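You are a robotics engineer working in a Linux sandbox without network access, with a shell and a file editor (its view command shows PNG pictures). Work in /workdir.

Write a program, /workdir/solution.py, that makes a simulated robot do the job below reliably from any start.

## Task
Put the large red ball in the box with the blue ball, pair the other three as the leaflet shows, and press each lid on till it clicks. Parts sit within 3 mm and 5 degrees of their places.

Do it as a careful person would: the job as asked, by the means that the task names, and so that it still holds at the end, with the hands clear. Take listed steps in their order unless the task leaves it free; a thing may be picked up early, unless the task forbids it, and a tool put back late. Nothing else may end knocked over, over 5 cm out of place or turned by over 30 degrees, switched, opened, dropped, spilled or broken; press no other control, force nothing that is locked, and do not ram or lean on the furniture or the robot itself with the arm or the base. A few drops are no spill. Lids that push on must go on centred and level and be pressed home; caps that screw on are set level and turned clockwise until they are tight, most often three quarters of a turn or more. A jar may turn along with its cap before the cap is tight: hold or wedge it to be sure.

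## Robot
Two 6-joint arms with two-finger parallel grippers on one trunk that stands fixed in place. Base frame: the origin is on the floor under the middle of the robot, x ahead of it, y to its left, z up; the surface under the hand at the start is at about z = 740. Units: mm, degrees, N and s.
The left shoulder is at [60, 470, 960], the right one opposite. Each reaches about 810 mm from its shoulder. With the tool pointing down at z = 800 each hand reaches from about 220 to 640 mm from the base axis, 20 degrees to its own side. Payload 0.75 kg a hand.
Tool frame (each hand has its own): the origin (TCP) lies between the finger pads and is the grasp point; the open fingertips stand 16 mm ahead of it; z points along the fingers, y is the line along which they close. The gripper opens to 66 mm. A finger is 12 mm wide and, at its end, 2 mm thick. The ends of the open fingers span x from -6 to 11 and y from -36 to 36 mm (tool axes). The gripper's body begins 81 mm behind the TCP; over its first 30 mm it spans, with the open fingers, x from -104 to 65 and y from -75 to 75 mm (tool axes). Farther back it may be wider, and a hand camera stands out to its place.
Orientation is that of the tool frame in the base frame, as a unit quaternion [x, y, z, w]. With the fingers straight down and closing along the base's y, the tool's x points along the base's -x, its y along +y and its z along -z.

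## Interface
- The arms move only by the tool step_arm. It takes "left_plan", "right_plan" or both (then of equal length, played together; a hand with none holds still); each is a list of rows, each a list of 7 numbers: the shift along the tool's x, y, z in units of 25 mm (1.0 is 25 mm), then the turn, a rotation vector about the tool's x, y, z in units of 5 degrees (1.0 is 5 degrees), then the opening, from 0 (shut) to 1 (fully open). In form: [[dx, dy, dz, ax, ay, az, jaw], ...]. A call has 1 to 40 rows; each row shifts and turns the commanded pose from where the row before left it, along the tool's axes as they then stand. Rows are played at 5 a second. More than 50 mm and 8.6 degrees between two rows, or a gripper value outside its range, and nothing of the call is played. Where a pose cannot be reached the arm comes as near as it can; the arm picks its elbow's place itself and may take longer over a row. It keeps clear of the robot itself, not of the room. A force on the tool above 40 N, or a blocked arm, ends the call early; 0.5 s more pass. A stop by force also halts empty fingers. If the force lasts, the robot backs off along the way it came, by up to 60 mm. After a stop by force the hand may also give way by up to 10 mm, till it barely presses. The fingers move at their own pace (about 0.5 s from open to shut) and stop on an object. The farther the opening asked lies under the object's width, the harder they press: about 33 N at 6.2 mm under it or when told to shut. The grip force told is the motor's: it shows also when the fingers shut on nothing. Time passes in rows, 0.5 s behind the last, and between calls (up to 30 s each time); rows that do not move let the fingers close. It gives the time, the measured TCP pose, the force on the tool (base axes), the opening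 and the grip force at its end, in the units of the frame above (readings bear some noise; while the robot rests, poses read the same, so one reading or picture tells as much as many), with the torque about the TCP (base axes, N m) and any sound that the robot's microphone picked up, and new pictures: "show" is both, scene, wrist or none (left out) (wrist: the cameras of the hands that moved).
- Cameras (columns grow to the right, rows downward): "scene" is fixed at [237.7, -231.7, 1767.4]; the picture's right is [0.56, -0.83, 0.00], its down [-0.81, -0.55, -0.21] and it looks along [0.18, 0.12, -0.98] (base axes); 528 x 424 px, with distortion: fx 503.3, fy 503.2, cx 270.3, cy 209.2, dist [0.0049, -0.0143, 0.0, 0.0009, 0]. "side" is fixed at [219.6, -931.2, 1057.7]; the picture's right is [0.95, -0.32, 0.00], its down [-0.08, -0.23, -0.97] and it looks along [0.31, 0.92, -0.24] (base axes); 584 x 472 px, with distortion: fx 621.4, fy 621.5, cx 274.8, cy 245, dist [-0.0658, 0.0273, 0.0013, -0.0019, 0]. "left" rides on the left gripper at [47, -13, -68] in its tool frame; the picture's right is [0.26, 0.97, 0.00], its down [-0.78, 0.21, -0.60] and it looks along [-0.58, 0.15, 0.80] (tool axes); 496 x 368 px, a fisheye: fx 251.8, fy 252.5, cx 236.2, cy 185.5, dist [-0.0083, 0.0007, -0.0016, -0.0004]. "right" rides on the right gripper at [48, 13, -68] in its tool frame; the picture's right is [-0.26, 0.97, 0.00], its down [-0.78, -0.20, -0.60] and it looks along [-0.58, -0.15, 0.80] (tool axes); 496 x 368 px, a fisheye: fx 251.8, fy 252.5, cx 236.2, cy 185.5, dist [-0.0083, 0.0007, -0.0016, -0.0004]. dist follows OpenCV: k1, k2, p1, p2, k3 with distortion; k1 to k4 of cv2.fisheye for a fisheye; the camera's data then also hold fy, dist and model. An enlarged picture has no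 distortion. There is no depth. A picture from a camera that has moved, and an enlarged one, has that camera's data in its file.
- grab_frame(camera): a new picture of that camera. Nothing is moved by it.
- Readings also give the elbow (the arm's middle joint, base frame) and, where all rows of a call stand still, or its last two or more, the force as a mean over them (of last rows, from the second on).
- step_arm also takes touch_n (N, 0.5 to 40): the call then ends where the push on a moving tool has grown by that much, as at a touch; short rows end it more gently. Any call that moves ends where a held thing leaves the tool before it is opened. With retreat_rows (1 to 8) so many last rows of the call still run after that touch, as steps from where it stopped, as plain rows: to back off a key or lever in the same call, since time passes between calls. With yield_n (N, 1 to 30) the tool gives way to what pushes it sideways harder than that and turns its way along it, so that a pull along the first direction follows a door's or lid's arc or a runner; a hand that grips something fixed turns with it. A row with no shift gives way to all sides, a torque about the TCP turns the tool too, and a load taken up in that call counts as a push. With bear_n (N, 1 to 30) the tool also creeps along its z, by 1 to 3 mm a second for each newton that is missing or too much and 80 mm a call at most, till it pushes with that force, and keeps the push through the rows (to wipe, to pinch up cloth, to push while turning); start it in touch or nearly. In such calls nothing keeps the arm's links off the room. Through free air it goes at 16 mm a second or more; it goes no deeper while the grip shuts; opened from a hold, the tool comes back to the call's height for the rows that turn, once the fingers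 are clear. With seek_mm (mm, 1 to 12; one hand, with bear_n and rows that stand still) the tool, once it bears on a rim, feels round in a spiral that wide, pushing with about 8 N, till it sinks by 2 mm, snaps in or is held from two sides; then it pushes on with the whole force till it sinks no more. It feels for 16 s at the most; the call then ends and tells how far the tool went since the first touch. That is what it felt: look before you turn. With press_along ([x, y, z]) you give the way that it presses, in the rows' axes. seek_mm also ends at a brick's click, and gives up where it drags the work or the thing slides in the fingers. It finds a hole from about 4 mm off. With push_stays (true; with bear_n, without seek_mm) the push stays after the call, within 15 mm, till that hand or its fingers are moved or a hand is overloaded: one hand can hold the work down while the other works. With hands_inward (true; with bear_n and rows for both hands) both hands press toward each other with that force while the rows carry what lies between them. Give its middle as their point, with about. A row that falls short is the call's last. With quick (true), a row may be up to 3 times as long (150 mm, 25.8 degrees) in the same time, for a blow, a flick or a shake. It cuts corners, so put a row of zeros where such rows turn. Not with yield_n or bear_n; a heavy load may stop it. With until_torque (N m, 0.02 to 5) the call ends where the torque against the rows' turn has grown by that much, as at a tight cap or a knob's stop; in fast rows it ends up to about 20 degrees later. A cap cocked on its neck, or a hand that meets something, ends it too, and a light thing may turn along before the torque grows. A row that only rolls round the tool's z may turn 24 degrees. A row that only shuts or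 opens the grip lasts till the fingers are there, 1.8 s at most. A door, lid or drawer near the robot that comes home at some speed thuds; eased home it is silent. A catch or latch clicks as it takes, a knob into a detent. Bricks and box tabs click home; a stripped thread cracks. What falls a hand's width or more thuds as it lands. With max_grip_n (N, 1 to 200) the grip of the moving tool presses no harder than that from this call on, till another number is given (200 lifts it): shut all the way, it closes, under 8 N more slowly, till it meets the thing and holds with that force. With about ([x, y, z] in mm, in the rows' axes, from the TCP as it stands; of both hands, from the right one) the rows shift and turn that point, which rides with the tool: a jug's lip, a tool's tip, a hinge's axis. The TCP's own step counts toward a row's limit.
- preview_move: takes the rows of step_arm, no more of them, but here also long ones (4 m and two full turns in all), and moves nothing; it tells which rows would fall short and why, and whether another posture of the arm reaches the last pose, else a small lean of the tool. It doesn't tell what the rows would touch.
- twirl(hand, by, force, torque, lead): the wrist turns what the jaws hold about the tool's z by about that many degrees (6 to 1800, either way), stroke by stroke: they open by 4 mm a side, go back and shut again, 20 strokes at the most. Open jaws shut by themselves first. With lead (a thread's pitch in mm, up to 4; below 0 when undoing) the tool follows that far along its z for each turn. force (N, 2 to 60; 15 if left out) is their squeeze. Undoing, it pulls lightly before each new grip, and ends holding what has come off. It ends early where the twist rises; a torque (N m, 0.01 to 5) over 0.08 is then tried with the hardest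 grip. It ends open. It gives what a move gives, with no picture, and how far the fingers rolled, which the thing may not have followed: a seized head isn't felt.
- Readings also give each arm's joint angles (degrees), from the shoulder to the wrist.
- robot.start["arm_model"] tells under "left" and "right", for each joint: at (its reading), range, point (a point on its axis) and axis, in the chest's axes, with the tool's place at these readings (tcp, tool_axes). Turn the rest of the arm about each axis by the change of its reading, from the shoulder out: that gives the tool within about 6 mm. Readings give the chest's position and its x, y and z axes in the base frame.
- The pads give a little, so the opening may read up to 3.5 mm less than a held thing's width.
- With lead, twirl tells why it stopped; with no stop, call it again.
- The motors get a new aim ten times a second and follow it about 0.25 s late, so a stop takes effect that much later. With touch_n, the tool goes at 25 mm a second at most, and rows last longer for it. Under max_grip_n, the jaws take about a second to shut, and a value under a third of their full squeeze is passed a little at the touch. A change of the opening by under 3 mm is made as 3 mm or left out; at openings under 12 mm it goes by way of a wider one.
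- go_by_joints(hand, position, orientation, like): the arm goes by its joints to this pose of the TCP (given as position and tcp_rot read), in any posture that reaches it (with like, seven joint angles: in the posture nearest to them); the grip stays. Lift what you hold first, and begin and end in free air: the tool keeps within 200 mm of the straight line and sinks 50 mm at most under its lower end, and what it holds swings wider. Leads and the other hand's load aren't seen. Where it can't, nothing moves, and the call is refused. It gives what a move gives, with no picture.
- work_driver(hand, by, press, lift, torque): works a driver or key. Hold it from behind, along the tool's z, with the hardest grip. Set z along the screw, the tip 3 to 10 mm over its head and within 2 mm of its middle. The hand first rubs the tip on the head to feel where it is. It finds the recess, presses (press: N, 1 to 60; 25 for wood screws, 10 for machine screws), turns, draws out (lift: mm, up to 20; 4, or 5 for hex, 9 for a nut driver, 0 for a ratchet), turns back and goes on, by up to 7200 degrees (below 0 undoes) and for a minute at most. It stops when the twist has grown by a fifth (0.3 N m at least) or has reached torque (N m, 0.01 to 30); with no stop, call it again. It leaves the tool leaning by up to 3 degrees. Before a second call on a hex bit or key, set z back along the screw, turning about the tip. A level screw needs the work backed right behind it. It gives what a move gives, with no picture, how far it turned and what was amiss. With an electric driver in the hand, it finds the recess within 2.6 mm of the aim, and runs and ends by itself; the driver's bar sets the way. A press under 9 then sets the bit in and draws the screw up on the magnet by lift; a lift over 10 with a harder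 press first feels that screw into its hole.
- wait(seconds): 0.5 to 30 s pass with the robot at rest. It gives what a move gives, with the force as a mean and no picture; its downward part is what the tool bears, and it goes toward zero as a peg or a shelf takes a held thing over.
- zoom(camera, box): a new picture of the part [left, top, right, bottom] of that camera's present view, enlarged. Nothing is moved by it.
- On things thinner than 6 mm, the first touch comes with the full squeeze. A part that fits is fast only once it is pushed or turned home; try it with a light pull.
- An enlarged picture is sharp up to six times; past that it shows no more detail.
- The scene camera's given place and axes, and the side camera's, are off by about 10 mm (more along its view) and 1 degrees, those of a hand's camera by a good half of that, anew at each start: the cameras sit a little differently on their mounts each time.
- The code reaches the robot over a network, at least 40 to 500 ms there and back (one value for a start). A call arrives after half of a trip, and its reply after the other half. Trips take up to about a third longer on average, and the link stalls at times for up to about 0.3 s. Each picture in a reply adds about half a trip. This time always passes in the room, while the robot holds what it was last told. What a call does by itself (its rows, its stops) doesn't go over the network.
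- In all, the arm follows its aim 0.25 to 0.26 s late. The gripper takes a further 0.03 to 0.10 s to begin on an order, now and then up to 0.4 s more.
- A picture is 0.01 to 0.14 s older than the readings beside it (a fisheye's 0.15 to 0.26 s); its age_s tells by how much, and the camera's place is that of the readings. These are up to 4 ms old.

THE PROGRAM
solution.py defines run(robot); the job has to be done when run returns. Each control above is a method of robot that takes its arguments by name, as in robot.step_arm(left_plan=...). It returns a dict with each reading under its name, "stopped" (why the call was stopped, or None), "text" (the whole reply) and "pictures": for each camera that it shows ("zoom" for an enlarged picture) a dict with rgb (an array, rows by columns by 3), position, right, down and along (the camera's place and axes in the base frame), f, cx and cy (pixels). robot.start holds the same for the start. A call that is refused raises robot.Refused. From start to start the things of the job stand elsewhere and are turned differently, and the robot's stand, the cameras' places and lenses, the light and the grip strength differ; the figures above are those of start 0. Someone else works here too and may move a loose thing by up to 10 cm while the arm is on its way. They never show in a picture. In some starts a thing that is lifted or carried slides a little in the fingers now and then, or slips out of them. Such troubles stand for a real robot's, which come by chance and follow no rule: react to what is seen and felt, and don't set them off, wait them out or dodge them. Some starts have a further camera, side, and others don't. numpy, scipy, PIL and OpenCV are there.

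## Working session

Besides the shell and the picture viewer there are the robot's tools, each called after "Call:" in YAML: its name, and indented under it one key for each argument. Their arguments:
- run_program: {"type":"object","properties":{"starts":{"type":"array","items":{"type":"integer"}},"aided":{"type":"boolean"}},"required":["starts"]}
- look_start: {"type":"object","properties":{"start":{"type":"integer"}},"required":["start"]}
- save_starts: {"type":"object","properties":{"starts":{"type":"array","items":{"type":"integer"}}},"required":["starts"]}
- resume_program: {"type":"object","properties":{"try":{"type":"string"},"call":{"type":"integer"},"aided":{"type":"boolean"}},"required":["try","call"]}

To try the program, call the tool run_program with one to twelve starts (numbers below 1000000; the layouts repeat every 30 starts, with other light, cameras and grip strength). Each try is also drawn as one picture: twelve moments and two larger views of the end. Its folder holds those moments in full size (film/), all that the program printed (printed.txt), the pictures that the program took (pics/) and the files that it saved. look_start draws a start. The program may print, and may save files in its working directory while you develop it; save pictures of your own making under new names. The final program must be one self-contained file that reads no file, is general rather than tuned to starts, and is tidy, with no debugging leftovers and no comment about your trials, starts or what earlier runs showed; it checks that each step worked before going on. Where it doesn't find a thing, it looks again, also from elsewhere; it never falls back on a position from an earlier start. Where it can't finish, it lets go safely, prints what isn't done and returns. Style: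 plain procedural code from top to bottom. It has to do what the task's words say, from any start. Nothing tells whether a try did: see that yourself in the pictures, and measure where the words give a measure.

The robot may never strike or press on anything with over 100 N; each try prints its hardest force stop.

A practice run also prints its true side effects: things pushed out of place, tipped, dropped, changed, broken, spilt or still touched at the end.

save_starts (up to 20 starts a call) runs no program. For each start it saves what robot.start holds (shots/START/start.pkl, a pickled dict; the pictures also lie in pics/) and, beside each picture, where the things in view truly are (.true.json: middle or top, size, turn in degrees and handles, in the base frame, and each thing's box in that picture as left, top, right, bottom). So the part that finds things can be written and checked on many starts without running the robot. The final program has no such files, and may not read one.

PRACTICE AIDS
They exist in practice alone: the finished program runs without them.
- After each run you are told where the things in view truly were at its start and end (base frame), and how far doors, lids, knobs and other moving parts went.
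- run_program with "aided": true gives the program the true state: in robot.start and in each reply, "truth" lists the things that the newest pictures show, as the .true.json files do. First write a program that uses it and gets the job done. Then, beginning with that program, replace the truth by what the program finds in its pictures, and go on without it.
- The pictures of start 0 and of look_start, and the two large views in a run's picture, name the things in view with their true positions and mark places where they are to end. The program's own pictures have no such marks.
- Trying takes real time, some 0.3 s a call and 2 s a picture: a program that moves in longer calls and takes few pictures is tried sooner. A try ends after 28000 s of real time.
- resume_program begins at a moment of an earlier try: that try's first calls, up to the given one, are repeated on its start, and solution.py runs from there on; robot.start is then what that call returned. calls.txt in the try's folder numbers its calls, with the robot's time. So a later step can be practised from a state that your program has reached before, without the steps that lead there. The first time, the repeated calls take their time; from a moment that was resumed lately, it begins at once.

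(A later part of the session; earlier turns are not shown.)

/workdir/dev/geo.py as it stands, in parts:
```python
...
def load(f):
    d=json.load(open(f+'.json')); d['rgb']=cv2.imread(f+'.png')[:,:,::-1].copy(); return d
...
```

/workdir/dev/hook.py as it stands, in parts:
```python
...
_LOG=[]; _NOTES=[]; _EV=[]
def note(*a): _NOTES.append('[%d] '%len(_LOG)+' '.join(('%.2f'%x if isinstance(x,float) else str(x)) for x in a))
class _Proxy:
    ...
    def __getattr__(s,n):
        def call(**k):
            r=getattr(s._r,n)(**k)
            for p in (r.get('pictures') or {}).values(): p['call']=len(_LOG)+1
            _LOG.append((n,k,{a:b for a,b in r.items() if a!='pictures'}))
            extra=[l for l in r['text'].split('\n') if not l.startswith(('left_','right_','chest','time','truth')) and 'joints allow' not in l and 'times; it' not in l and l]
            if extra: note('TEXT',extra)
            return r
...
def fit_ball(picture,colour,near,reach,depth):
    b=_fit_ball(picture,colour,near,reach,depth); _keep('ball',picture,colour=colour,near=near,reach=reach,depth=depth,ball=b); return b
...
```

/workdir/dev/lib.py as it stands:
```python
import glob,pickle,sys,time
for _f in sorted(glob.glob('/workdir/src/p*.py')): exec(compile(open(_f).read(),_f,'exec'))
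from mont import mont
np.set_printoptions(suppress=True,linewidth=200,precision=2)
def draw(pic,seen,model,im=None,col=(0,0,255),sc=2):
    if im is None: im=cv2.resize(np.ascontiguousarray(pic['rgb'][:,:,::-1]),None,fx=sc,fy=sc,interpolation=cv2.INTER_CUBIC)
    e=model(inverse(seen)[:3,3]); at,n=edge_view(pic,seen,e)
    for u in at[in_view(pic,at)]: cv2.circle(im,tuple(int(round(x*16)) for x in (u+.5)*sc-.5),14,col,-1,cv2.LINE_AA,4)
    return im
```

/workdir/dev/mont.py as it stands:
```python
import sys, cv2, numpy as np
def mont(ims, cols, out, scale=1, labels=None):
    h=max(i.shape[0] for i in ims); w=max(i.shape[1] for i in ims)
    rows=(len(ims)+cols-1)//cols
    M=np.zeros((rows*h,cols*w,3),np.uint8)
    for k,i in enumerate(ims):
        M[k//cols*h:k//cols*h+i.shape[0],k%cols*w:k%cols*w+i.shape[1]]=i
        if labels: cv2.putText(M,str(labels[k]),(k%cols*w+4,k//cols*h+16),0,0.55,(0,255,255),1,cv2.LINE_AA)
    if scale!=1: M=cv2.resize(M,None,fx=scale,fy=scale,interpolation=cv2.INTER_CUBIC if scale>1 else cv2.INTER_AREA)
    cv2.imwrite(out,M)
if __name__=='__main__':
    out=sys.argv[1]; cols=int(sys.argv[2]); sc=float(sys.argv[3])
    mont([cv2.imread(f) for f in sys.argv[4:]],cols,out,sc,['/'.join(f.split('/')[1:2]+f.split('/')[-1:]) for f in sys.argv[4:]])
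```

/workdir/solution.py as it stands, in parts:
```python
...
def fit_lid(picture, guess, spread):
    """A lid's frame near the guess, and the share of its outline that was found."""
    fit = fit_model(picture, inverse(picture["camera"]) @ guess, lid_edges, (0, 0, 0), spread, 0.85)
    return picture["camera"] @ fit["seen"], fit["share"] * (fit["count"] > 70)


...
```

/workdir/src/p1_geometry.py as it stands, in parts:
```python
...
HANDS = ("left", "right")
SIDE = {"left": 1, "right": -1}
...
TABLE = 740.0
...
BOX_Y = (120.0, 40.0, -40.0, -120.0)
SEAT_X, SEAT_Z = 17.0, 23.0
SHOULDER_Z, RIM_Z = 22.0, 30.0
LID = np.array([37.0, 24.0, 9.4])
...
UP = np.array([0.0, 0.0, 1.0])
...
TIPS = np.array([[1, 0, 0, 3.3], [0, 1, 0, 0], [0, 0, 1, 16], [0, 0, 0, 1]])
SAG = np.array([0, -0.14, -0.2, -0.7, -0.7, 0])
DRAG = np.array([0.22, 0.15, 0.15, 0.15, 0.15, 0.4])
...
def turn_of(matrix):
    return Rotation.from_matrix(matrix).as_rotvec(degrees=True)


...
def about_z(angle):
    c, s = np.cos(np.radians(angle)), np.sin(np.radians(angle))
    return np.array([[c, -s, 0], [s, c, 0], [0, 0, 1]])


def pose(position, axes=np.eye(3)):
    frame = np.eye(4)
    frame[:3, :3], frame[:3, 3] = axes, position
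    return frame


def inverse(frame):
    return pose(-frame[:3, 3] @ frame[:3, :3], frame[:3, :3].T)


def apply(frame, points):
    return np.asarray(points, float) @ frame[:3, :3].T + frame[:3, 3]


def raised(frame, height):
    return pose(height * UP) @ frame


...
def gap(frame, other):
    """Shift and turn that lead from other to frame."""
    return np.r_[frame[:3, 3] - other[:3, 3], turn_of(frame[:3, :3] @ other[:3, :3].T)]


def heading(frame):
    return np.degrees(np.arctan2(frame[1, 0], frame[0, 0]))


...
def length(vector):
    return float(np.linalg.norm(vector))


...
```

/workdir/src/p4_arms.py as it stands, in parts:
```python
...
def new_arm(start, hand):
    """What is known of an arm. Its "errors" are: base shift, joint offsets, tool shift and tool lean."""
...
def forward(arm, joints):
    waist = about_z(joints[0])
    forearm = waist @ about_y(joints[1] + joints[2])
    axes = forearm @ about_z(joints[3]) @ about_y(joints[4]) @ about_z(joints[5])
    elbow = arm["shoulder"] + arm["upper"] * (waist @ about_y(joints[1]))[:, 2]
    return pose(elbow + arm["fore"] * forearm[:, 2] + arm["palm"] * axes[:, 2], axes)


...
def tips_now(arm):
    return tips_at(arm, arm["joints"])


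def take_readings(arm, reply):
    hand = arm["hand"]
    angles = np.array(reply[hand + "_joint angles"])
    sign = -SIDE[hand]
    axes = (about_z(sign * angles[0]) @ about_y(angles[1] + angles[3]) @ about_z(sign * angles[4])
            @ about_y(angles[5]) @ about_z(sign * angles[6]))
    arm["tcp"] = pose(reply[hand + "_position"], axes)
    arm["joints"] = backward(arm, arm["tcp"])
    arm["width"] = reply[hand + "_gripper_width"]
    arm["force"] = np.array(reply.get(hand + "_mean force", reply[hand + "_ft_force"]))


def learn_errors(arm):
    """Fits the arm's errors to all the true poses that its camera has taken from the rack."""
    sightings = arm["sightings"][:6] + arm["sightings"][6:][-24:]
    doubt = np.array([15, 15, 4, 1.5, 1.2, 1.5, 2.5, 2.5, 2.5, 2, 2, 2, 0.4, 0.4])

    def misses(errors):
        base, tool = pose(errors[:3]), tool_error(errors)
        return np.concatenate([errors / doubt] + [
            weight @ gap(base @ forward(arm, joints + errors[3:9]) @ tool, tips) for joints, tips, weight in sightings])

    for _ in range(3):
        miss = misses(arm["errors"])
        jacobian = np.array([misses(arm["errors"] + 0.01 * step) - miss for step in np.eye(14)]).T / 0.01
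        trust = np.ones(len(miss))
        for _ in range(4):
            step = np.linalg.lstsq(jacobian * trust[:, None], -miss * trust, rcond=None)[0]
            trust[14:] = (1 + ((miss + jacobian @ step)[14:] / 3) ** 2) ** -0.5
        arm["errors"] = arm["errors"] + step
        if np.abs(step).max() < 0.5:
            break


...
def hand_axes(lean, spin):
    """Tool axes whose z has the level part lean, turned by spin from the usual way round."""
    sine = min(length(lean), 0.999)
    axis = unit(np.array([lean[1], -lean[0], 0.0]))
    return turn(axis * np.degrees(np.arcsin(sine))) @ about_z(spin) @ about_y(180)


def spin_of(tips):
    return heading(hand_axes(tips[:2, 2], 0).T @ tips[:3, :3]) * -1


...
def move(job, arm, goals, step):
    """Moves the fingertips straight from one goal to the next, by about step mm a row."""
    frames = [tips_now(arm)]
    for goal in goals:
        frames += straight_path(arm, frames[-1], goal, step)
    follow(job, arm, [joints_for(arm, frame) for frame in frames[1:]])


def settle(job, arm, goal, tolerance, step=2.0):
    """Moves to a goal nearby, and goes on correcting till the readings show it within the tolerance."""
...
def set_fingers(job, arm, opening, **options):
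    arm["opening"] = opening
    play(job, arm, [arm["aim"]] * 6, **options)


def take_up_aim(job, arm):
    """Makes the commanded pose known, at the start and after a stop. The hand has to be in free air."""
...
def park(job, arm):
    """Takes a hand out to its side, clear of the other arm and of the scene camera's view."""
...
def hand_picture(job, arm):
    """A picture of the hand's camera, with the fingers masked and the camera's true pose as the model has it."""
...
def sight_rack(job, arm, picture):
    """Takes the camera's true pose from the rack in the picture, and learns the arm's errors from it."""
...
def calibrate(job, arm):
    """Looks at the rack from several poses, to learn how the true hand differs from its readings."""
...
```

```bash
cd /workdir && cat > dev/j2.py <<'E'
import sys; sys.path.insert(0,'/workdir/dev')
exec(open('/workdir/dev/lib.py').read())
L,EV=pickle.load(open(f'runs/013_start22/log.pkl','rb'))
S=pickle.load(open(f'shots/22/start.pkl','rb'))
arm=new_arm(S,'left')
for i,(n,k,r) in enumerate(L):
    if 30<=i+1<=51 and n=='step_arm':
        take_readings(arm,r)
        print(i+1,r['left_position'],r['left_tcp_rot'],r['left_joint angles'],turn_of(Rotation.from_quat(r['left_tcp_rot']).as_matrix()@arm['tcp'][:3,:3].T))
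print(L[34][2]['text'][:1200])
print(L[11][2].keys())
E
python3 dev/j2.py
```

```text
30 [430.9, 25.2, 837.5] [0.982, 0.096, 0.095, 0.134] [50.3, 40.6, 0.0, 73.6, -0.6, 46.8, -118.3] [0.03 0.12 0.09]
31 [421.5, 33.9, 853.0] [0.981, 0.097, 0.095, 0.137] [50.4, 36.8, 0.0, 77.5, -0.3, 46.6, -118.2] [-0.06 -0.08  0.07]
32 [421.0, 33.8, 853.2] [0.981, 0.097, 0.095, 0.136] [50.5, 36.7, 0.0, 77.5, -0.5, 46.7, -117.9] [-0.    0.   -0.02]
33 [421.0, 33.9, 853.4] [0.981, 0.097, 0.095, 0.136] [50.5, 36.7, 0.0, 77.5, -0.5, 46.7, -117.9] [-0.    0.   -0.02]
34 [421.1, 33.6, 853.6] [0.981, 0.097, 0.095, 0.137] [50.5, 36.7, 0.0, 77.5, -0.5, 46.6, -117.9] [-0.04  0.05 -0.03]
35 [421.3, 33.3, 853.9] [0.981, 0.097, 0.096, 0.138] [50.5, 36.7, 0.0, 77.4, -0.5, 46.5, -117.9] [ 0.02  0.06 -0.03]
36 [420.7, 33.7, 853.4] [0.981, 0.098, 0.094, 0.137] [50.5, 36.7, 0.0, 77.5, -0.4, 46.7, -117.9] [-0.08  0.05  0.02]
37 [421.4, 34.8, 853.4] [0.982, 0.095, 0.096, 0.133] [50.5, 36.7, 0.0, 77.5, -0.8, 46.9, -118.0] [0.03 0.01 0.  ]
38 [429.6, 31.1, 848.5] [0.981, 0.096, 0.095, 0.137] [49.9, 38.5, 0.0, 75.2, -0.2, 47.1, -118.8] [-0.04  0.05 -0.02]
39 [432.4, 34.3, 847.9] [0.981, 0.097, 0.097, 0.135] [49.6, 38.5, 0.0, 75.4, -0.6, 47.0, -118.7] [-0.1   0.05 -0.09]
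40 [431.2, 34.0, 847.4] [0.982, 0.097, 0.096, 0.134] [49.7, 38.5, 0.0, 75.4, -0.5, 47.2, -118.8] [-0.1   0.02  0.05]
41 [429.6, 31.4, 847.9] [0.981, 0.095, 0.095, 0.137] [49.9, 38.5, 0.0, 75.3, -0.2, 46.9, -118.9] [ 0.02  0.13 -0.04]
42 [431.4, 31.8, 848.5] [0.981, 0.095, 0.096, 0.137] [49.8, 38.5, 0.0, 75.2, -0.2, 46.9, -119.0] [ 0.09  0.1  -0.03]
43 [429.0, 33.9, 845.9] [0.982, 0.097, 0.094, 0.133] [49.9, 38.5, 0.0, 75.6, -0.5, 47.1, -118.6] [-0.04  0.14  0.04]
44 [430.4, 31.3, 847.4] [0.981, 0.098, 0.095, 0.137] [49.9, 38.7, 0.0, 75.1, -0.2, 47.0, -118.6] [-0.02  0.03  0.01]
45 [434.9, 34.5, 838.1] [0.982, 0.097, 0.092, 0.134] [49.2, 39.8, 0.0, 74.8, 0.2, 46.7, -119.6] [-0.05  0.05 -0.04]
46 [436.1, 33.2, 839.1] [0.981, 0.096, 0.096, 0.137] [49.3, 39.8, 0.0, 74.8, -0.1, 46.1, -119.5] [-0.05  0.11  0.02]
47 [436.1, 33.2, 839.2] [0.981, 0.096, 0.097, 0.137] [49.3, 39.8, 0.0, 74.9, -0.1, 46.0, -119.5] [-0.04 -0.    0.03]
48 [434.8, 34.8, 838.6] [0.982, 0.096, 0.094, 0.133] [49.3, 39.7, 0.0, 74.8, -0.1, 46.7, -119.5] [0.02 0.06 0.02]
49 [434.9, 34.7, 838.8] [0.982, 0.096, 0.094, 0.133] [49.3, 39.8, 0.0, 74.8, -0.1, 46.7, -119.5] [-0.06 -0.    0.02]
50 [434.9, 34.7, 838.3] [0.982, 0.096, 0.094, 0.134] [49.3, 39.7, 0.0, 75.0, -0.1, 46.4, -119.5] [-0.02  0.12  0.01]
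51 [436.2, 33.4, 839.3] [0.981, 0.096, 0.096, 0.136] [49.3, 39.8, 0.0, 74.7, -0.1, 46.3, -119.5] [-0.01  0.06  0.03]
time: 74.3
left_position: [421.3, 33.3, 853.9]
left_tcp_rot: [0.981, 0.097, 0.096, 0.138]
left_ft_force: [0.2, -1.1, 0.2]
left_ft_torque: [0.07, 0.05, 0.0]
left_gripper_width: 66.0
left_grasp_force: 0.1
left_joint angles: [50.5, 36.7, 0.0, 77.4, -0.5, 46.5, -117.9]
left_elbow: [203.9, 295.0, 1164.9]
right_position: [384.3, -540.1, 925.0]
right_tcp_rot: [-0.004, 1.0, 0.0, 0.001]
right_ft_force: [-0.9, 0.3, -0.9]
right_ft_torque: [0.02, -0.03, 0.04]
right_gripper_width: 66.0
right_grasp_force: 0.1
right_joint angles: [-12.2, 0.7, 0.0, 115.9, 0.1, 63.3, -12.7]
right_elbow: [122.0, -483.1, 1259.0]
left joints allow a turn about the tool's z of: [50.0, -290.0]
chest position: [0.1, -0.2, 960.1]
chest axes: [[1.0, 0.0, 0.0], [0.0, 1.0, 0.0], [0.0, 0.0, 1.0]]
dict_keys(['stopped', 'text', 'taken', 'truth'])
```

```bash
cd /workdir && cat dev/truth.py; python3 dev/truth.py | cut -c1-230; python3 -c "
import pickle
L,E=pickle.load(open('runs/013_start2/log.pkl','rb'))
for t in L[4][2]['truth']: print(t)
" | cut -c1-250
```

```text
import json,glob,pickle
def truth(s):
    T={}
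    for f in glob.glob(f'/workdir/shots/{s}/pics/*.true.json'):
        for t in json.load(open(f))['things']:
            T[(t['name'],tuple(t['centre']))]=t
    return list(T.values())
if __name__=='__main__':
  for s in range(30):
    T=truth(s)
    d=pickle.load(open(f'shots/{s}/start.pkl','rb'))
    bx=[t for t in T if t['name']=='sample box']
    f=lambda t:'(%d,%d,%d|%d)'%(*t['centre'],t['yaw'])
    g=lambda t:'(%d,%d,%d)'%tuple(t['centre'])
    print(s,'side' in d['pictures'],'B',f(bx[0]),f(bx[-1]),'ball',*[g(t) for t in T if t['name']=='large ball' and not any(abs(t['centre'][0]-b['centre'][0])<25 and abs(t['centre'][1]-b['centre'][1])<15 for b in bx)],'lid',*[f(t)+('T%d'%t['tilt'] if t['tilt'] else '') for t in T if t['name']=='box lid'], set(t['name'] for t in T)-{'sample box','large ball','box lid'}, d['pictures']['scene']['position'].round(),d['pictures']['scene']['f'])
0 True B (485,30,759|-90) (485,-210,759|-90) ball (326,-252,751) (266,-34,751) (393,-124,751) (416,63,759) lid (492,176,749|-94) (320,-156,749|-69) (413,-344,749|77) (529,-318,749|5) set() [ 238. -232. 1767.] 503.3
1 True B (485,130,759|-90) (485,-110,759|-90) ball (439,345,751) (496,290,751) (330,308,751) (317,10,751) lid (287,-23,749|-169) (371,-47,749|-91) (308,-135,749|-35) (506,-260,749|-127) set() [ 231.  167. 1771.] 475.8
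2 True B (485,230,759|-90) (485,-10,759|-90) ball (601,136,751) (456,318,751) (310,66,751) (297,-34,751) lid (508,-143,749|-99) (371,15,749|-9) (322,-145,749|-24) (421,-109,749|176) set() [ 648.  184. 1644.] 536.3
3 True B (485,30,759|-90) (485,-210,759|-90) ball (505,-322,751) (328,181,751) (345,-153,751) (273,-32,751) lid (357,-108,749|-96) (306,-214,749|121) (457,-352,749|-104) (584,-138,749|5) set() [  81.  -94. 1708.] 512.9
4 True B (535,80,759|-90) (535,-160,759|-90) ball (424,24,757) (452,251,751) (393,143,757) (527,191,751) lid (411,-83,749|-85) (434,-236,749|130) (334,-313,749|97) (594,-322,749|-112) set() [ 273. -220. 1722.] 475.9
5 True B (485,30,759|-90) (485,-210,759|-90) ball (444,-316,751) (396,82,751) (586,-35,751) (307,-125,751) lid (467,183,749|16) (334,-230,749|138) (569,-218,749|9) (542,-322,749|-22) set() [ 482.    6. 1730.] 439.9
6 True B (485,80,759|-90) (485,-160,759|-90) ball (381,99,751) (359,267,751) (276,-104,751) (556,-176,751) lid (356,-91,749|-71) (340,-211,749|-61) (305,-313,749|-65) (546,-287,749|174) set() [  67.  -35. 1738.] 515.3
7 True B (535,130,759|-90) (535,-110,759|-90) ball (608,-59,751) (323,24,751) (377,15,757) (298,129,751) lid (352,-42,749|-90) (409,-135,749|-93) (460,-232,749|-15) (548,-234,749|22) set() [ 552. -178. 1760.] 453.6
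8 True B (435,130,759|-90) (435,-110,759|-90) ball (396,300,751) (289,-70,751) (331,140,757) (311,189,757) lid (500,255,749|101) (315,-169,749|-93) (300,-8,749|87) (338,-245,749|98) set() [ 582.  -20. 1690.] 452.9
9 True B (485,130,759|-90) (485,-110,759|-90) ball (379,-260,751) (350,274,751) (500,223,751) (569,177,751) lid (316,-8,749|-85) (360,-165,749|92) (288,-250,749|-9) (572,-244,749|-65) set() [ 239.   -5. 1748.] 454.4
10 True B (485,130,759|-90) (485,-110,759|-90) ball (557,251,751) (395,-41,751) (591,163,751) (300,340,751) lid (608,-233,749|-137) (307,-15,749|71) (583,-110,749|164) (310,-257,749|69) set() [ 172. -124. 1728.] 509.5
11 True B (435,80,759|-90) (435,-160,759|-90) ball (526,-6,751) (272,277,751) (485,158,751) (436,141,757) lid (295,-63,749|-105) (293,-173,749|-72) (301,-280,749|-18) (463,-288,749|-2) set() [ 582.  172. 2063.] 579.2
12 True B (485,80,759|-90) (485,-160,759|-90) ball (394,140,751) (412,1,759) (283,89,757) (340,215,751) lid (333,-84,749|-110) (375,-211,749|47) (421,-321,749|-103) (541,-279,749|-173) set() [  98.   47. 1656.] 510.1
13 True B (535,130,759|-90) (535,-110,759|-90) ball (575,-244,751) (475,231,751) (357,25,751) (446,38,751) lid (375,-30,749|-86) (351,-122,749|156) (418,-224,749|-4) (667,-210,749|-64) set() [ 256. -304. 1697.] 554.6
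14 True B (485,130,759|-90) (485,-110,759|-90) ball (327,-105,751) (343,112,757) (392,-25,751) (395,290,751) lid (325,-31,749|-89) (536,-235,749|88) (292,-205,749|84) (416,-252,749|-88) set() [ 295.  183. 1710.] 486.4
15 True B (535,30,759|-90) (535,-210,759|-90) ball (308,-59,751) (478,229,751) (641,48,751) (652,-96,751) lid (397,-118,749|-76) (361,-219,749|165) (453,-303,749|-119) (573,-335,749|-131) set() [ 237.   79. 1722.] 490.4
16 True B (485,130,759|-90) (485,-110,759|-90) ball (588,179,751) (450,235,751) (331,316,751) (560,62,751) lid (367,-80,749|-83) (570,-37,749|178) (316,-250,749|-54) (464,-242,749|102) set() [ 382. -200. 1686.] 472.7
17 True B (485,80,759|-90) (485,-160,759|-90) ball (591,-185,751) (373,221,751) (302,260,751) (565,75,751) lid (578,-30,749|-159) (332,-74,749|12) (379,-252,749|3) (610,-321,749|-110) set() [ 176.   14. 1752.] 515.3
18 True B (535,80,759|-90) (535,-160,759|-90) ball (487,-254,751) (399,268,751) (468,115,759) (308,-24,751) lid (377,-61,749|-81) (411,-156,749|-79) (400,-306,749|118) (560,-298,749|-42) set() [ 132. -138. 1712.] 526.7
19 True B (485,130,759|-90) (485,-110,759|-90) ball (271,-10,751) (329,116,757) (268,116,751) (454,234,751) lid (362,-20,749|128) (334,-127,749|116) (564,-197,749|133) (358,-240,749|16) set() [ 668.  -48. 1717.] 444.1
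20 True B (485,230,759|-90) (485,-10,759|-90) ball (578,144,751) (571,299,751) (535,363,751) (410,399,751) lid (337,80,749|-173) (306,-127,749|46) (350,-28,749|88) (624,-119,749|-4) set() [ 203.  118. 1760.] 476.5
21 True B (485,130,759|-90) (485,-110,759|-90) ball (261,-25,751) (572,56,751) (279,55,757) (470,271,751) lid (352,-37,749|-80) (319,-124,749|63) (638,-174,749|168) (304,-233,749|-43) set() [ 272. -258. 1700.] 470.8
22 True B (485,30,759|-90) (485,-210,759|-90) ball (326,45,757) (341,211,751) (273,-146,751) (414,222,751) lid (351,-139,749|108) (506,-331,749|129) (321,-317,749|77) (320,-238,749|103) set() [ 392.  133. 1719.] 513.3
23 True B (485,230,759|-90) (485,-10,759|-90) ball (463,358,751) (388,186,751) (374,-45,751) (265,275,757) lid (320,77,749|-86) (554,-112,749|54) (298,-96,749|-165) (405,-131,749|133) set() [ 116.  -59. 1728.] 475.9
24 True B (535,180,759|-90) (535,-60,759|-90) ball (439,170,751) (411,330,751) (490,265,751) (481,381,751) lid (403,15,749|-72) (421,-102,749|-5) (715,-180,749|77) (508,-198,749|-93) set() [ 220.  307. 1750.] 579.2
25 True B (485,130,759|-90) (485,-110,759|-90) ball (571,-77,751) (411,86,759) (483,-201,751) (318,219,759) lid (344,-28,749|164) (301,-136,749|-101) (316,-237,749|104) (567,-239,749|19) set() [ 164.  -69. 1694.] 476.1
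26 True B (535,180,759|-90) (535,-60,759|-90) ball (498,327,751) (478,275,751) (324,43,751) (619,34,751) lid (394,24,749|-107) (405,-108,749|-76) (317,-167,749|-176) (550,-195,749|-139) set() [ 314. -150. 1695.] 519.2
27 True B (485,180,759|-90) (485,-60,759|-90) ball (439,281,751) (573,132,751) (413,8,759) (270,132,751) lid (312,41,749|87) (321,-75,749|81) (323,-181,749|81) (462,-174,749|59) set() [ 482.  -57. 1716.] 428.0
28 True B (485,30,759|-90) (485,-210,759|-90) ball (558,-316,751) (422,104,751) (325,94,757) (345,243,751) lid (330,-132,749|26) (331,-243,749|-105) (305,-319,749|87) (404,-356,749|-20) set() [ 133. -184. 1683.] 458.5
29 True B (535,130,759|-90) (535,-110,759|-90) ball (439,227,751) (463,92,759) (500,224,751) (322,-106,751) lid (372,-26,749|-82) (395,-136,749|160) (389,-247,749|39) (600,-237,749|-132) set() [ 452.   14. 1769.] 507.8
{'name': 'sample box', 'centre': [485.0, 230.0, 759.0], 'size': [48.0, 74.0, 22.0], 'yaw': -90.0, 'tilt': 0, 'foot_top_z': [748.0, 770.0]}
{'name': 'large ball', 'centre': [502.0, 230.0, 763.0], 'size': [22.0, 22.0, 22.0], 'yaw': -90.0, 'tilt': 0, 'foot_top_z': [752.0, 774.0]}
{'name': 'sample box', 'centre': [485.0, 150.0, 759.0], 'size': [48.0, 74.0, 22.0], 'yaw': -90.0, 'tilt': 0, 'foot_top_z': [748.0, 770.0]}
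{'name': 'large ball', 'centre': [502.0, 150.0, 763.0], 'size': [22.0, 22.0, 22.0], 'yaw': -90.0, 'tilt': 0, 'foot_top_z': [752.0, 774.0]}
{'name': 'sample box', 'centre': [485.0, 70.0, 759.0], 'size': [48.0, 74.0, 22.0], 'yaw': -90.0, 'tilt': 0, 'foot_top_z': [748.0, 770.0]}
{'name': 'large ball', 'centre': [502.0, 70.0, 763.0], 'size': [22.0, 22.0, 22.0], 'yaw': -90.0, 'tilt': 0, 'foot_top_z': [752.0, 774.0]}
{'name': 'sample box', 'centre': [485.0, -10.0, 759.0], 'size': [48.0, 74.0, 22.0], 'yaw': -90.0, 'tilt': 0, 'foot_top_z': [748.0, 770.0]}
{'name': 'large ball', 'centre': [502.0, -10.0, 763.0], 'size': [22.0, 22.0, 22.0], 'yaw': -90.0, 'tilt': 0, 'foot_top_z': [752.0, 774.0]}
{'name': 'large ball', 'centre': [601.0, 136.0, 751.0], 'size': [22.0, 22.0, 22.0], 'yaw': 173.0, 'tilt': 0, 'foot_top_z': [740.0, 762.0]}
{'name': 'large ball', 'centre': [456.0, 318.0, 751.0], 'size': [22.0, 22.0, 22.0], 'yaw': 45.0, 'tilt': 0, 'foot_top_z': [740.0, 762.0]}
{'name': 'large ball', 'centre': [310.0, 66.0, 751.0], 'size': [22.0, 22.0, 22.0], 'yaw': -170.0, 'tilt': 0, 'foot_top_z': [740.0, 762.0]}
{'name': 'large ball', 'centre': [297.0, -34.0, 751.0], 'size': [22.0, 22.0, 22.0], 'yaw': -11.0, 'tilt': 0, 'foot_top_z': [740.0, 762.0]}
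{'name': 'box lid', 'centre': [508.0, -143.0, 749.0], 'size': [48.0, 74.0, 19.0], 'yaw': -99.0, 'tilt': 0, 'foot_top_z': [740.0, 759.0]}
{'name': 'box lid', 'centre': [371.0, 15.0, 749.0], 'size': [48.0, 74.0, 19.0], 'yaw': -9.0, 'tilt': 0, 'foot_top_z': [740.0, 759.0]}
{'name': 'box lid', 'centre': [322.0, -145.0, 749.0], 'size': [48.0, 74.0, 19.0], 'yaw': -24.0, 'tilt': 0, 'foot_top_z': [740.0, 759.0]}
{'name': 'box lid', 'centre': [421.0, -109.0, 749.0], 'size': [48.0, 74.0, 19.0], 'yaw': 176.0, 'tilt': 0, 'foot_top_z': [740.0, 759.0]}
```

```bash
cd /workdir && python3 - <<'E'
import re
s=open('src/p4_arms.py').read()
old=s[s.index("def take_readings"):s.index("def learn_errors")]
new='''def joint_effects(arm, joints, point):
    """How a point that rides with the tool shifts for a degree of each joint."""
    here = apply(forward(arm, joints), point)
    return np.array([apply(forward(arm, joints + 0.01 * step), point) - here for step in np.eye(6)]).T / 0.01


def take_readings(arm, reply):
    """Keeps an arm's readings; the finely read position refines the coarsely read joint angles."""
    hand = arm["hand"]
    sign = -SIDE[hand]
    joints = np.array(reply[hand + "_joint angles"])[[0, 1, 3, 4, 5, 6]] * [sign, 1, 1, sign, 1, sign]
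    miss = reply[hand + "_position"] - forward(arm, joints)[:3, 3]
    arm["joints"] = joints + np.linalg.pinv(joint_effects(arm, joints, np.zeros(3))) @ miss
    arm["tcp"] = forward(arm, arm["joints"])
    arm["width"] = reply[hand + "_gripper_width"]
    arm["force"] = np.array(reply.get(hand + "_mean force", reply[hand + "_ft_force"]))


'''
open('/tmp/new_take.py','w').write(new)
E
cat > dev/j3.py <<'E'
import sys; sys.path.insert(0,'/workdir/dev')
exec(open('/workdir/dev/lib.py').read())
for st in (2,17,22,24):
  L,EV=pickle.load(open(f'runs/013_start{st}/log.pkl','rb'))
  S=pickle.load(open(f'shots/{st}/start.pkl','rb'))
  for h in HANDS:
    arm=new_arm(S,h); D=[];M=[]
    for n,k,r in L:
        if n=='step_arm' and h+'_plan' in k:
            take_readings(arm,r); sign=-SIDE[h]
            q=np.array(r[h+"_joint angles"])[[0, 1, 3, 4, 5, 6]] * [sign, 1, 1, sign, 1, sign]
            D.append(arm['joints']-q); M.append(forward(arm,q)[:3,3]-r[h+'_position'])
    print(st,h,np.mean(D,0),np.std(D,0),np.mean(M,0),np.std(M,0))
E
python3 dev/j3.py
```

```text
2 left [ -0.02  11.24 -11.24   0.02  -0.    -0.04] [0.04 0.04 0.09 0.03 0.08 0.06] [-42.18  30.6   26.23] [ 4.74 11.2   6.03]
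2 right [ -0.    11.23 -11.19  -0.    -0.03   0.  ] [0.03 0.03 0.08 0.02 0.06 0.04] [-30.7  -30.52  37.6 ] [ 7.82 12.36  9.11]
17 left [ -0.03  11.2  -11.21   0.01   0.    -0.03] [0.03 0.03 0.08 0.02 0.07 0.05] [-31.72  28.99  36.45] [ 8.91 14.34 10.19]
17 right [  0.01  11.19 -11.15  -0.01  -0.04   0.02] [0.04 0.03 0.08 0.02 0.08 0.05] [-36.14 -31.63  31.78] [ 6.24 12.06  7.53]
22 left [ -0.    11.18 -11.14   0.    -0.04  -0.01] [0.03 0.04 0.08 0.02 0.07 0.04] [-28.84  30.32  39.85] [ 7.23 10.37  7.85]
22 right [  0.04  11.22 -11.22  -0.02  -0.01   0.06] [0.03 0.02 0.07 0.02 0.07 0.04] [-40.76 -30.64  27.53] [ 5.17 12.42  6.1 ]
24 left [  0.    11.23 -11.21   0.    -0.02  -0.  ] [0.03 0.03 0.07 0.02 0.05 0.04] [-38.74  27.41  32.82] [ 6.08 12.41  7.97]
24 right [ -0.    11.26 -11.26   0.     0.    -0.01] [0.04 0.04 0.09 0.02 0.06 0.05] [-29.63 -27.98  39.77] [ 9.12 12.47 11.01]
```

```bash
cd /workdir && python3 - <<'E'
s=open('src/p4_arms.py').read()
old=s[s.index("def take_readings"):s.index("def learn_errors")]
new=open('/tmp/new_take.py').read().replace("* [sign, 1, 1, sign, 1, sign]","* [sign, 1, 1, sign, 1, sign] + KINK")
open('src/p4_arms.py','w').write(s.replace(old,new))
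s=open('src/p1_geometry.py').read()
s=s.replace("SAG = np","KINK = np.array([0, 11.25, -11.25, 0, 0, 0])\nSAG = np")
open('src/p1_geometry.py','w').write(s)
s=open('dev/hook.py').read()
s=s.replace("'chest','time','truth'","'chest','time','truth','taken'")
s=s.replace("""            for p in (r.get('pictures') or {}).values(): p['call']=len(_LOG)+1
""","""            for p in (r.get('pictures') or {}).values(): p['call']=len(_LOG)+1; cv2.imwrite('c%03d.png'%p['call'],p['rgb'][:,:,::-1])
""")
open('dev/hook.py','w').write(s)
E
cat > /tmp/t.py <<'E'
import sys; sys.path.insert(0,'/workdir/dev')
exec(open('/workdir/dev/lib.py').read())
for lean,spin in (((0,0),0),((.3,.1),40),((.5,-.2),-150)):
    A=hand_axes(lean,spin); print(A[:,2],spin_of(pose([0,0,0],A)))
E
python3 /tmp/t.py
cat > dev/e2.py <<'E'


def things(robot,name):
    r=robot.grab_frame(camera='scene'); return [t for t in r['truth'] if t['name']==name]
def nearest(ts,p): return min(ts,key=lambda t:length(np.array(t['centre'])-p))
def last_truth(name,p):
    ts=[t for t in _LOG[-1][2]['truth'] if t['name']==name]
    if not ts: return None
    t=nearest(ts,p); return (np.array(t['centre'])-p,t['yaw'],t['tilt'])
def setup(robot,hands):
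    job=dict(robot=robot,clicks=0,covered=set(),arms={h:new_arm(robot.start,h) for h in HANDS})
    for arm in job['arms'].values(): take_up_aim(job,arm); park(job,arm)
    T=robot.grab_frame(camera='scene')['truth']
    c=np.mean([t['centre'] for t in T if t['name']=='sample box'],0)
    job['rack']=pose([c[0],c[1],TABLE])
    for h in hands: calibrate(job,job['arms'][h])
    return job,T
def run(robot):
    job,T=setup(robot,['right']); arm=job['arms']['right']; rack=job['rack']
    for b,box,depth,z in (((326,-252,751),3,2,27),((266,-34,751),2,3,24),((393,-124,751),1,4,31)):
        b=np.array(b,float); A=hand_axes((0,0),0); g=pose(b-depth*UP,A)
        move(job,arm,[raised(g,70),raised(g,35)],25)
        p=hand_picture(job,arm); f=fit_ball(p,'white',b,10,3)
        for c in ('red','yellow','white','pink'):
            f=fit_ball(p,c,b,10,3)
            if f is not None: col=c; note('ball',c,f-b)
        set_fingers(job,arm,36)
        move(job,arm,[g],6); settle(job,arm,g,1.5); hand_picture(job,arm)
        set_fingers(job,arm,0,max_grip_n=15); note('width',arm['width'],last_truth('large ball',b)); hand_picture(job,arm)
        move(job,arm,[raised(g,60)],10)
        p=hand_picture(job,arm); t=tips_now(arm); f=fit_ball(p,col,apply(t,[0,0,-depth]),6,3)
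        if f is not None: note('held',apply(inverse(t),f),last_truth('large ball',f))
        seat=apply(rack,[-17,BOX_Y[box],SEAT_Z]); A=hand_axes((.35 if box==1 else 0,0),0)
        h=apply(inverse(t),f) if f is not None else np.array([0,0,-depth])
        g=pose(seat+(z+depth-SEAT_Z)*UP-A@h,A)
        move(job,arm,[raised(g,50),raised(g,20)],20); sight_rack(job,arm,hand_picture(job,arm))
        settle(job,arm,raised(g,15),1); move(job,arm,[g],3); settle(job,arm,g,1); sight_rack(job,arm,hand_picture(job,arm))
        note('before',last_truth('large ball',seat),arm['force'])
        set_fingers(job,arm,26); hand_picture(job,arm); note('released',arm['width'],last_truth('large ball',seat))
        move(job,arm,[raised(g,40)],5); p=hand_picture(job,arm); sight_rack(job,arm,p); f=fit_ball(p,col,seat,8,.5)
        note('after',last_truth('large ball',seat),None if f is None else f-seat)
    for c,yaw,box,off in (((320,-156),21,3,(0,0)),((413,-344),-13,2,(0,2)),((529,-318),95,1,(2,0))):
        lean=20 if box==1 else 0
        lid=pose([*c,TABLE+LID[2]],about_z(yaw)); G=pose([0,0,0],hand_axes((np.sin(np.radians(lean)),0),0)); g=lid@G
        set_fingers(job,arm,66)
        move(job,arm,[raised(g,70),raised(g,45)],25)
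        p=hand_picture(job,arm); f,sh=fit_lid(p,lid,(3,3,1,.3,.3,3)); note('lid',sh,gap(f,lid)); lid=pose([*f[:2,3],TABLE+LID[2]],about_z(heading(f))); g=lid@G
        move(job,arm,[g],6); settle(job,arm,g,1.5); hand_picture(job,arm)
        set_fingers(job,arm,0,max_grip_n=15); note('width',arm['width'],last_truth('box lid',lid[:3,3])); hand_picture(job,arm)
        move(job,arm,[raised(g,60)],10)
        p=hand_picture(job,arm); t=tips_now(arm); f,sh=fit_lid(p,t@inverse(G),(2,1,2,2,3,2)); note('held',sh,gap(f,t@inverse(G)),last_truth('box lid',f[:3,3]))
        G=inverse(f)@t
        home=rack@pose([off[0],BOX_Y[box]+off[1],SHOULDER_Z+LID[2]]); g=home@G
        move(job,arm,[raised(g,50),raised(g,20)],20); p=hand_picture(job,arm); sight_rack(job,arm,p)
        settle(job,arm,raised(g,11),.8); p=hand_picture(job,arm); sight_rack(job,arm,p)
        robot.zoom(camera='right',box=[60,60,420,330])
        for dz in (6,0,-6,-12):
            move(job,arm,[raised(g,dz)],1.5); p=hand_picture(job,arm); note('down',dz,gap(tips_now(arm),g),arm['force'],last_truth('box lid',home[:3,3]))
        set_fingers(job,arm,56); hand_picture(job,arm); note('released',gap(tips_now(arm),g),last_truth('box lid',home[:3,3]))
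        move(job,arm,[raised(g,50)],5); p=hand_picture(job,arm); note('after',last_truth('box lid',home[:3,3]))
        job['covered'].add(box)
        set_fingers(job,arm,0)
        top=pose(home[:3,3]+LID[2]*UP,g[:3,:3])
        for dz in (10,-5,-15,-25,-35):
            move(job,arm,[raised(top,dz)],3); note('press',dz,gap(tips_now(arm),top),arm['force'],last_truth('box lid',home[:3,3]))
        move(job,arm,[raised(top,50)],8); p=hand_picture(job,arm); note('after',last_truth('box lid',home[:3,3]))
E
cat src/p[1-4]*.py dev/e2.py dev/hook.py > solution.py
```

```text
[ 0.  0. -1.] -0.0
[ 0.3   0.1  -0.95] 40.00000000000001
[ 0.5  -0.2  -0.84] -150.0
```

Call:
run_program:
  starts: [0]
  aided: true

```text
start 0: the program crashed; ended at 245 s after 122 calls; force stops 1, the hardest at 43 N; side effects: pair lid2 is still touched; picture: runs/014_start0/film.png
truly, at the start (base frame, mm): sample box middle [485.0, 30.0, 759.0], turned -90.0 degrees; large ball middle [502.0, 30.0, 763.0], turned -90.0 degrees; sample box middle [485.0, -50.0, 759.0], turned -90.0 degrees; large ball middle [502.0, -50.0, 763.0], turned -90.0 degrees; sample box middle [485.0, -130.0, 759.0], turned -90.0 degrees; large ball middle [502.0, -130.0, 763.0], turned -90.0 degrees; sample box middle [485.0, -210.0, 759.0], turned -90.0 degrees; large ball middle [502.0, -210.0, 763.0], turned -90.0 degrees; large ball middle [326.0, -252.0, 751.0], turned 107.0 degrees; large ball middle [266.0, -34.0, 751.0], turned -162.0 degrees; large ball middle [393.0, -124.0, 751.0], turned -92.0 degrees; large ball middle [416.0, 63.0, 759.0], turned 115.0 degrees; box lid middle [492.0, 176.0, 749.0], turned -94.0 degrees; box lid middle [320.0, -156.0, 749.0], turned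 -69.0 degrees; box lid middle [413.0, -344.0, 749.0], turned 77.0 degrees; box lid middle [529.0, -318.0, 749.0], turned 5.0 degrees
truly, at the end (base frame, mm): sample box middle [485.0, 30.0, 759.0], turned -90.0 degrees; large ball middle [502.0, 30.0, 763.0], turned -90.0 degrees; sample box middle [485.0, -50.0, 759.0], turned -90.0 degrees; large ball middle [501.0, -50.0, 763.0], turned -90.0 degrees; sample box middle [485.0, -130.0, 759.0], turned -90.0 degrees; large ball middle [501.0, -130.0, 763.0], turned -90.0 degrees; sample box middle [486.0, -209.0, 759.0], turned -90.0 degrees; large ball middle [502.0, -209.0, 763.0], turned -90.0 degrees; large ball middle [468.0, -209.0, 763.0], turned 107.0 degrees; large ball middle [467.0, -130.0, 763.0], turned -162.0 degrees; large ball middle [466.0, -50.0, 763.0], turned -92.0 degrees; large ball middle [416.0, 63.0, 759.0], turned 115.0 degrees; box lid middle [492.0, 176.0, 749.0], turned -94.0 degrees; box lid middle [486.0, -209.0, 772.0], turned -90.0 degrees; box lid middle [413.0, -344.0, 749.0], turned 77.0 degrees; box lid middle [529.0, -318.0, 749.0], turned 5.0 degrees
Traceback (most recent call last):
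  File "solution.py", line 1004, in run
    try: _run(_Proxy(robot))
         ~~~~^^^^^^^^^^^^^^^
  File "solution.py", line 961, in run
    move(job,arm,[raised(top,dz)],3); note('press',dz,gap(tips_now(arm),top),arm['force'],last_truth('box lid',home[:3,3]))
    ~~~~^^^^^^^^^^^^^^^^^^^^^^^^^^^^
  File "solution.py", line 775, in move
    follow(job, arm, [joints_for(arm, frame) for frame in frames[1:]])
    ~~~~~~^^^^^^^^^^^^^^^^^^^^^^^^^^^^^^^^^^^^^^^^^^^^^^^^^^^^^^^^^^^^
  File "solution.py", line 740, in follow
    play(job, arm, [forward(arm, aim) for aim in aims])
    ~~~~^^^^^^^^^^^^^^^^^^^^^^^^^^^^^^^^^^^^^^^^^^^^^^^
  File "solution.py", line 725, in play
    raise RuntimeError(f"the {arm['hand']} arm was stopped: {reply['stopped']}")
RuntimeError: the right arm was stopped: stopped in row 13 (right hand): the force on the tool passed its limit at 43 N (the readings are from after the stop); the commanded pose is now the measured one
```

```bash
cd /workdir && cat runs/014_start0/notes.txt | cut -c1-260; ls runs/014_start0 | tr '\n' ' '
```

```text
[8] sight right True 0.82 1020 [ 0.42 -0.16  0.63 -0.25  0.36  0.81]
[10] sight right True 0.74 705 [-0.73 -0.94 -0.9   0.05  0.57  0.1 ]
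[12] sight right True 0.67 943 [-0.91 -0.52 -0.48  0.07  0.11  0.07]
[14] sight right True 0.76 863 [ 0.17 -0.2   0.32 -0.2  -0.22  0.06]
[16] sight right True 0.80 807 [-0.1   0.65  0.18  0.05 -0.22  0.06]
[18] sight right True 0.78 832 [-1.27 -0.28 -0.52 -0.17  0.26  0.02]
[21] ball white [ 0.35 -0.41  0.56]
[25] settle 2 [ 326. -252.  749.] [ 0.61 -0.66 -0.03 -0.22 -0.05  0.22] F [0.7 0.  0. ]
[27] width 20.50 (array([-1., -1.,  0.]), 107.0, 0)
[30] held [ 0.38 -0.3  -1.17] (array([-0.97,  0.07,  0.11]), 107.0, 1)
[32] sight right True 0.73 407 [ 0.82  1.05  0.56  0.19 -0.02 -0.1 ]
[33] settle 1 [ 468. -210.  783.] [ 0.76  0.35  0.29 -0.12 -0.01 -0.19] F [ 0.7  1.3 -0.2]
[34] settle 0 [ 468. -210.  768.] [ 0.29  0.01  0.42 -0.05 -0.12  0.01] F [1.2 0.8 0.1]
[35] sight right True 0.65 316 [-0.16 -0.44 -0.05  0.07  0.12 -0.02]
[35] before (array([-1.,  0.,  8.]), 107.0, 1) [1.2 0.8 0.1]
[37] released 25.50 (array([-1.,  0.,  0.]), 107.0, 1)
[39] sight right True 0.72 577 [-0.57 -0.28 -0.17 -0.04  0.12 -0.02]
[39] after (array([-1.,  0.,  0.]), 107.0, 1) [-0.61 -0.05  0.09]
[41] ball yellow [ 2.33  0.02 -4.71]
[45] settle 2 [266. -34. 748.] [ 0.91 -0.34 -0.34 -0.07 -0.1   0.11] F [ 1.1 -1.1 -1.4]
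[47] width 20.50 (array([0., 0., 0.]), -162.0, 1)
[50] held [-0.23 -0.65 -1.64] (array([-1.62,  1.01,  2.01]), -162.0, 2)
[52] sight right True 0.73 588 [ 0.13 -0.03 -0.21  0.05  0.01  0.06]
[55] settle 3 [ 468. -129.  780.] [ 0.71  0.36  0.2   0.08 -0.05  0.08] F [ 1.3  1.  -1.1]
[57] settle 1 [ 468. -129.  765.] [-0.46 -0.4   0.44  0.01  0.17  0.12] F [ 0.2  0.4 -0.2]
[58] sight right True 0.69 471 [-0.02  0.08 -0.13  0.13  0.13 -0.  ]
[58] before (array([-1.,  0.,  7.]), -162.0, 1) [ 0.2  0.4 -0.2]
[60] released 25.50 (array([-1.,  0.,  0.]), -162.0, 1)
[62] sight right True 0.76 747 [ 0.2  -0.09 -0.26  0.04 -0.01  0.02]
[62] after (array([-1.,  0.,  0.]), -162.0, 1) [-1.15 -0.16 -0.1 ]
[64] ball red [ 0.78  0.2  -3.51]
[66] settle 0 [ 393. -124.  747.] [-1.01  0.09  0.07 -0.1   0.27  0.09] F [-1.  -0.5  0.5]
[68] width 20.50 (array([0., 0., 0.]), -92.0, 1)
[71] held [-3.14 -0.47 -0.2 ] (array([-2.52, -0.27,  3.05]), -92.0, 1)
[73] sight right True 0.65 831 [-0.19 -0.04 -0.23  0.    0.    0.02]
[80] settle 7 [465. -50. 789.] [ 0.57  0.91  0.33  0.3  -0.12  0.08] F [ 0.2  1.  -0.1]
[83] settle 2 [465. -50. 774.] [-0.38 -0.87 -0.15 -0.12 -0.    0.03] F [ 0.5  1.2 -0.6]
[84] sight right True 0.59 672 [-0.07 -0.51 -0.16 -0.11 -0.14  0.04]
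[84] before (array([-3.,  0., 15.]), -91.0, 21) [ 0.5  1.2 -0.6]
[86] released 25.50 (array([-2.,  0.,  0.]), -92.0, 1)
[88] sight right True 0.67 927 [ 0.04 -0.18 -0.39 -0.    0.04 -0.02]
[88] after (array([-2.,  0.,  0.]), -92.0, 1) None
[91] lid 0.59 [ 0.78  0.37 -1.34 -0.25  0.19  0.27]
[92] settle 0 [ 321. -156.  749.] [ 0.76 -0.61 -0.1   0.04 -0.16  0.11] F [ 1.   0.3 -0.5]
[94] width 47.60 (array([-0.78, -1.37,  0.6 ]), -69.0, 0)
[97] held 0.57 [-0.35 -0.29  0.16  1.25  0.94 -0.13] (array([-0.13, -0.88,  0.72]), -69.0, 0)
[99] sight right True 0.61 484 [ 0.25 -0.08  0.31  0.08  0.12 -0.08]
[103] settle 4 [ 485. -210.  782.] [ 0.13  0.06  0.65 -0.11 -0.16  0.32] F [ 0.7  0.2 -0.4]
[104] sight right True 0.63 441 [ 0.04 -0.05  0.09  0.03  0.18 -0.08]
[107] down 6 [-0.55 -0.65  5.59 -0.14  0.09  0.01] [-0.1  0.1 -1.1] (array([-1. , -1. ,  6.6]), -90.0, 2)
[109] down 0 [ 1.03  0.38  1.16  0.1  -0.26  0.03] [ 1.6 -0.5  1.1] (array([1. , 0. , 1.6]), -90.0, 2)
[111] down -6 [ 1.38  0.8   0.65  0.21 -0.42  0.05] [-2.5 -1.4  6.6] (array([1. , 1. , 1.6]), -90.0, 1)
[112] TEXT ['heard: snap']
[113] down -12 [ 1.33  0.27 -1.74  0.11 -0.28  0.02] [-6.9 -3.7 10.5] (array([1. , 1. , 0.6]), -90.0, 0)
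[115] released [ 1.23  0.27 -1.54  0.11 -0.28  0.02] (array([0. , 0. , 0.6]), -90.0, 0)
[117] after (array([0. , 0. , 0.6]), -90.0, 0)
[119] press 10 [-0.7  -0.32  9.12  0.    0.15 -0.04] [ 0.2 -0.7  0. ] (array([0. , 0. , 0.6]), -90.0, 0)
[120] press -5 [ 0.06  0.09  0.51  0.2  -0.14 -0.02] [-4.1 -1.4  9.2] (array([1. , 1. , 0.6]), -90.0, 0)
[121] press -15 [ 0.38  0.28  0.2   0.18 -0.24  0.06] [-12.3  -6.   18.5] (array([ 1. ,  1. , -0.4]), -90.0, 0)
[122] TEXT ['stops so far: 1, the hardest at 43 N', 'stopped in row 13 (right hand): the force on the tool passed its limit at 43 N (the readings are from after the stop); the commanded pose is now the measured one']
[122] cpu 5.82
c005.png c007.png c008.png c010.png c012.png c014.png c016.png c018.png c021.png c026.png c028.png c030.png c032.png c035.png c037.png c039.png c041.png c046.png c048.png c050.png c052.png c058.png c060.png c062.png c064.png c067.png c069.png c071.png c073.png c084.png c086.png c088.png c091.png c093.png c095.png c097.png c099.png c104.png c105.png c107.png c109.png c111.png c113.png c115.png c117.png calls.txt film film.png log.pkl notes.txt pics printed.txt solution.py 
```

```bash
cd /workdir/runs/014_start0 && python3 ../../dev/mont.py ../../tmp/m.png 3 1.2 c091.png c097.png c099.png c104.png c113.png c117.png
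```

```text
(no output)
```

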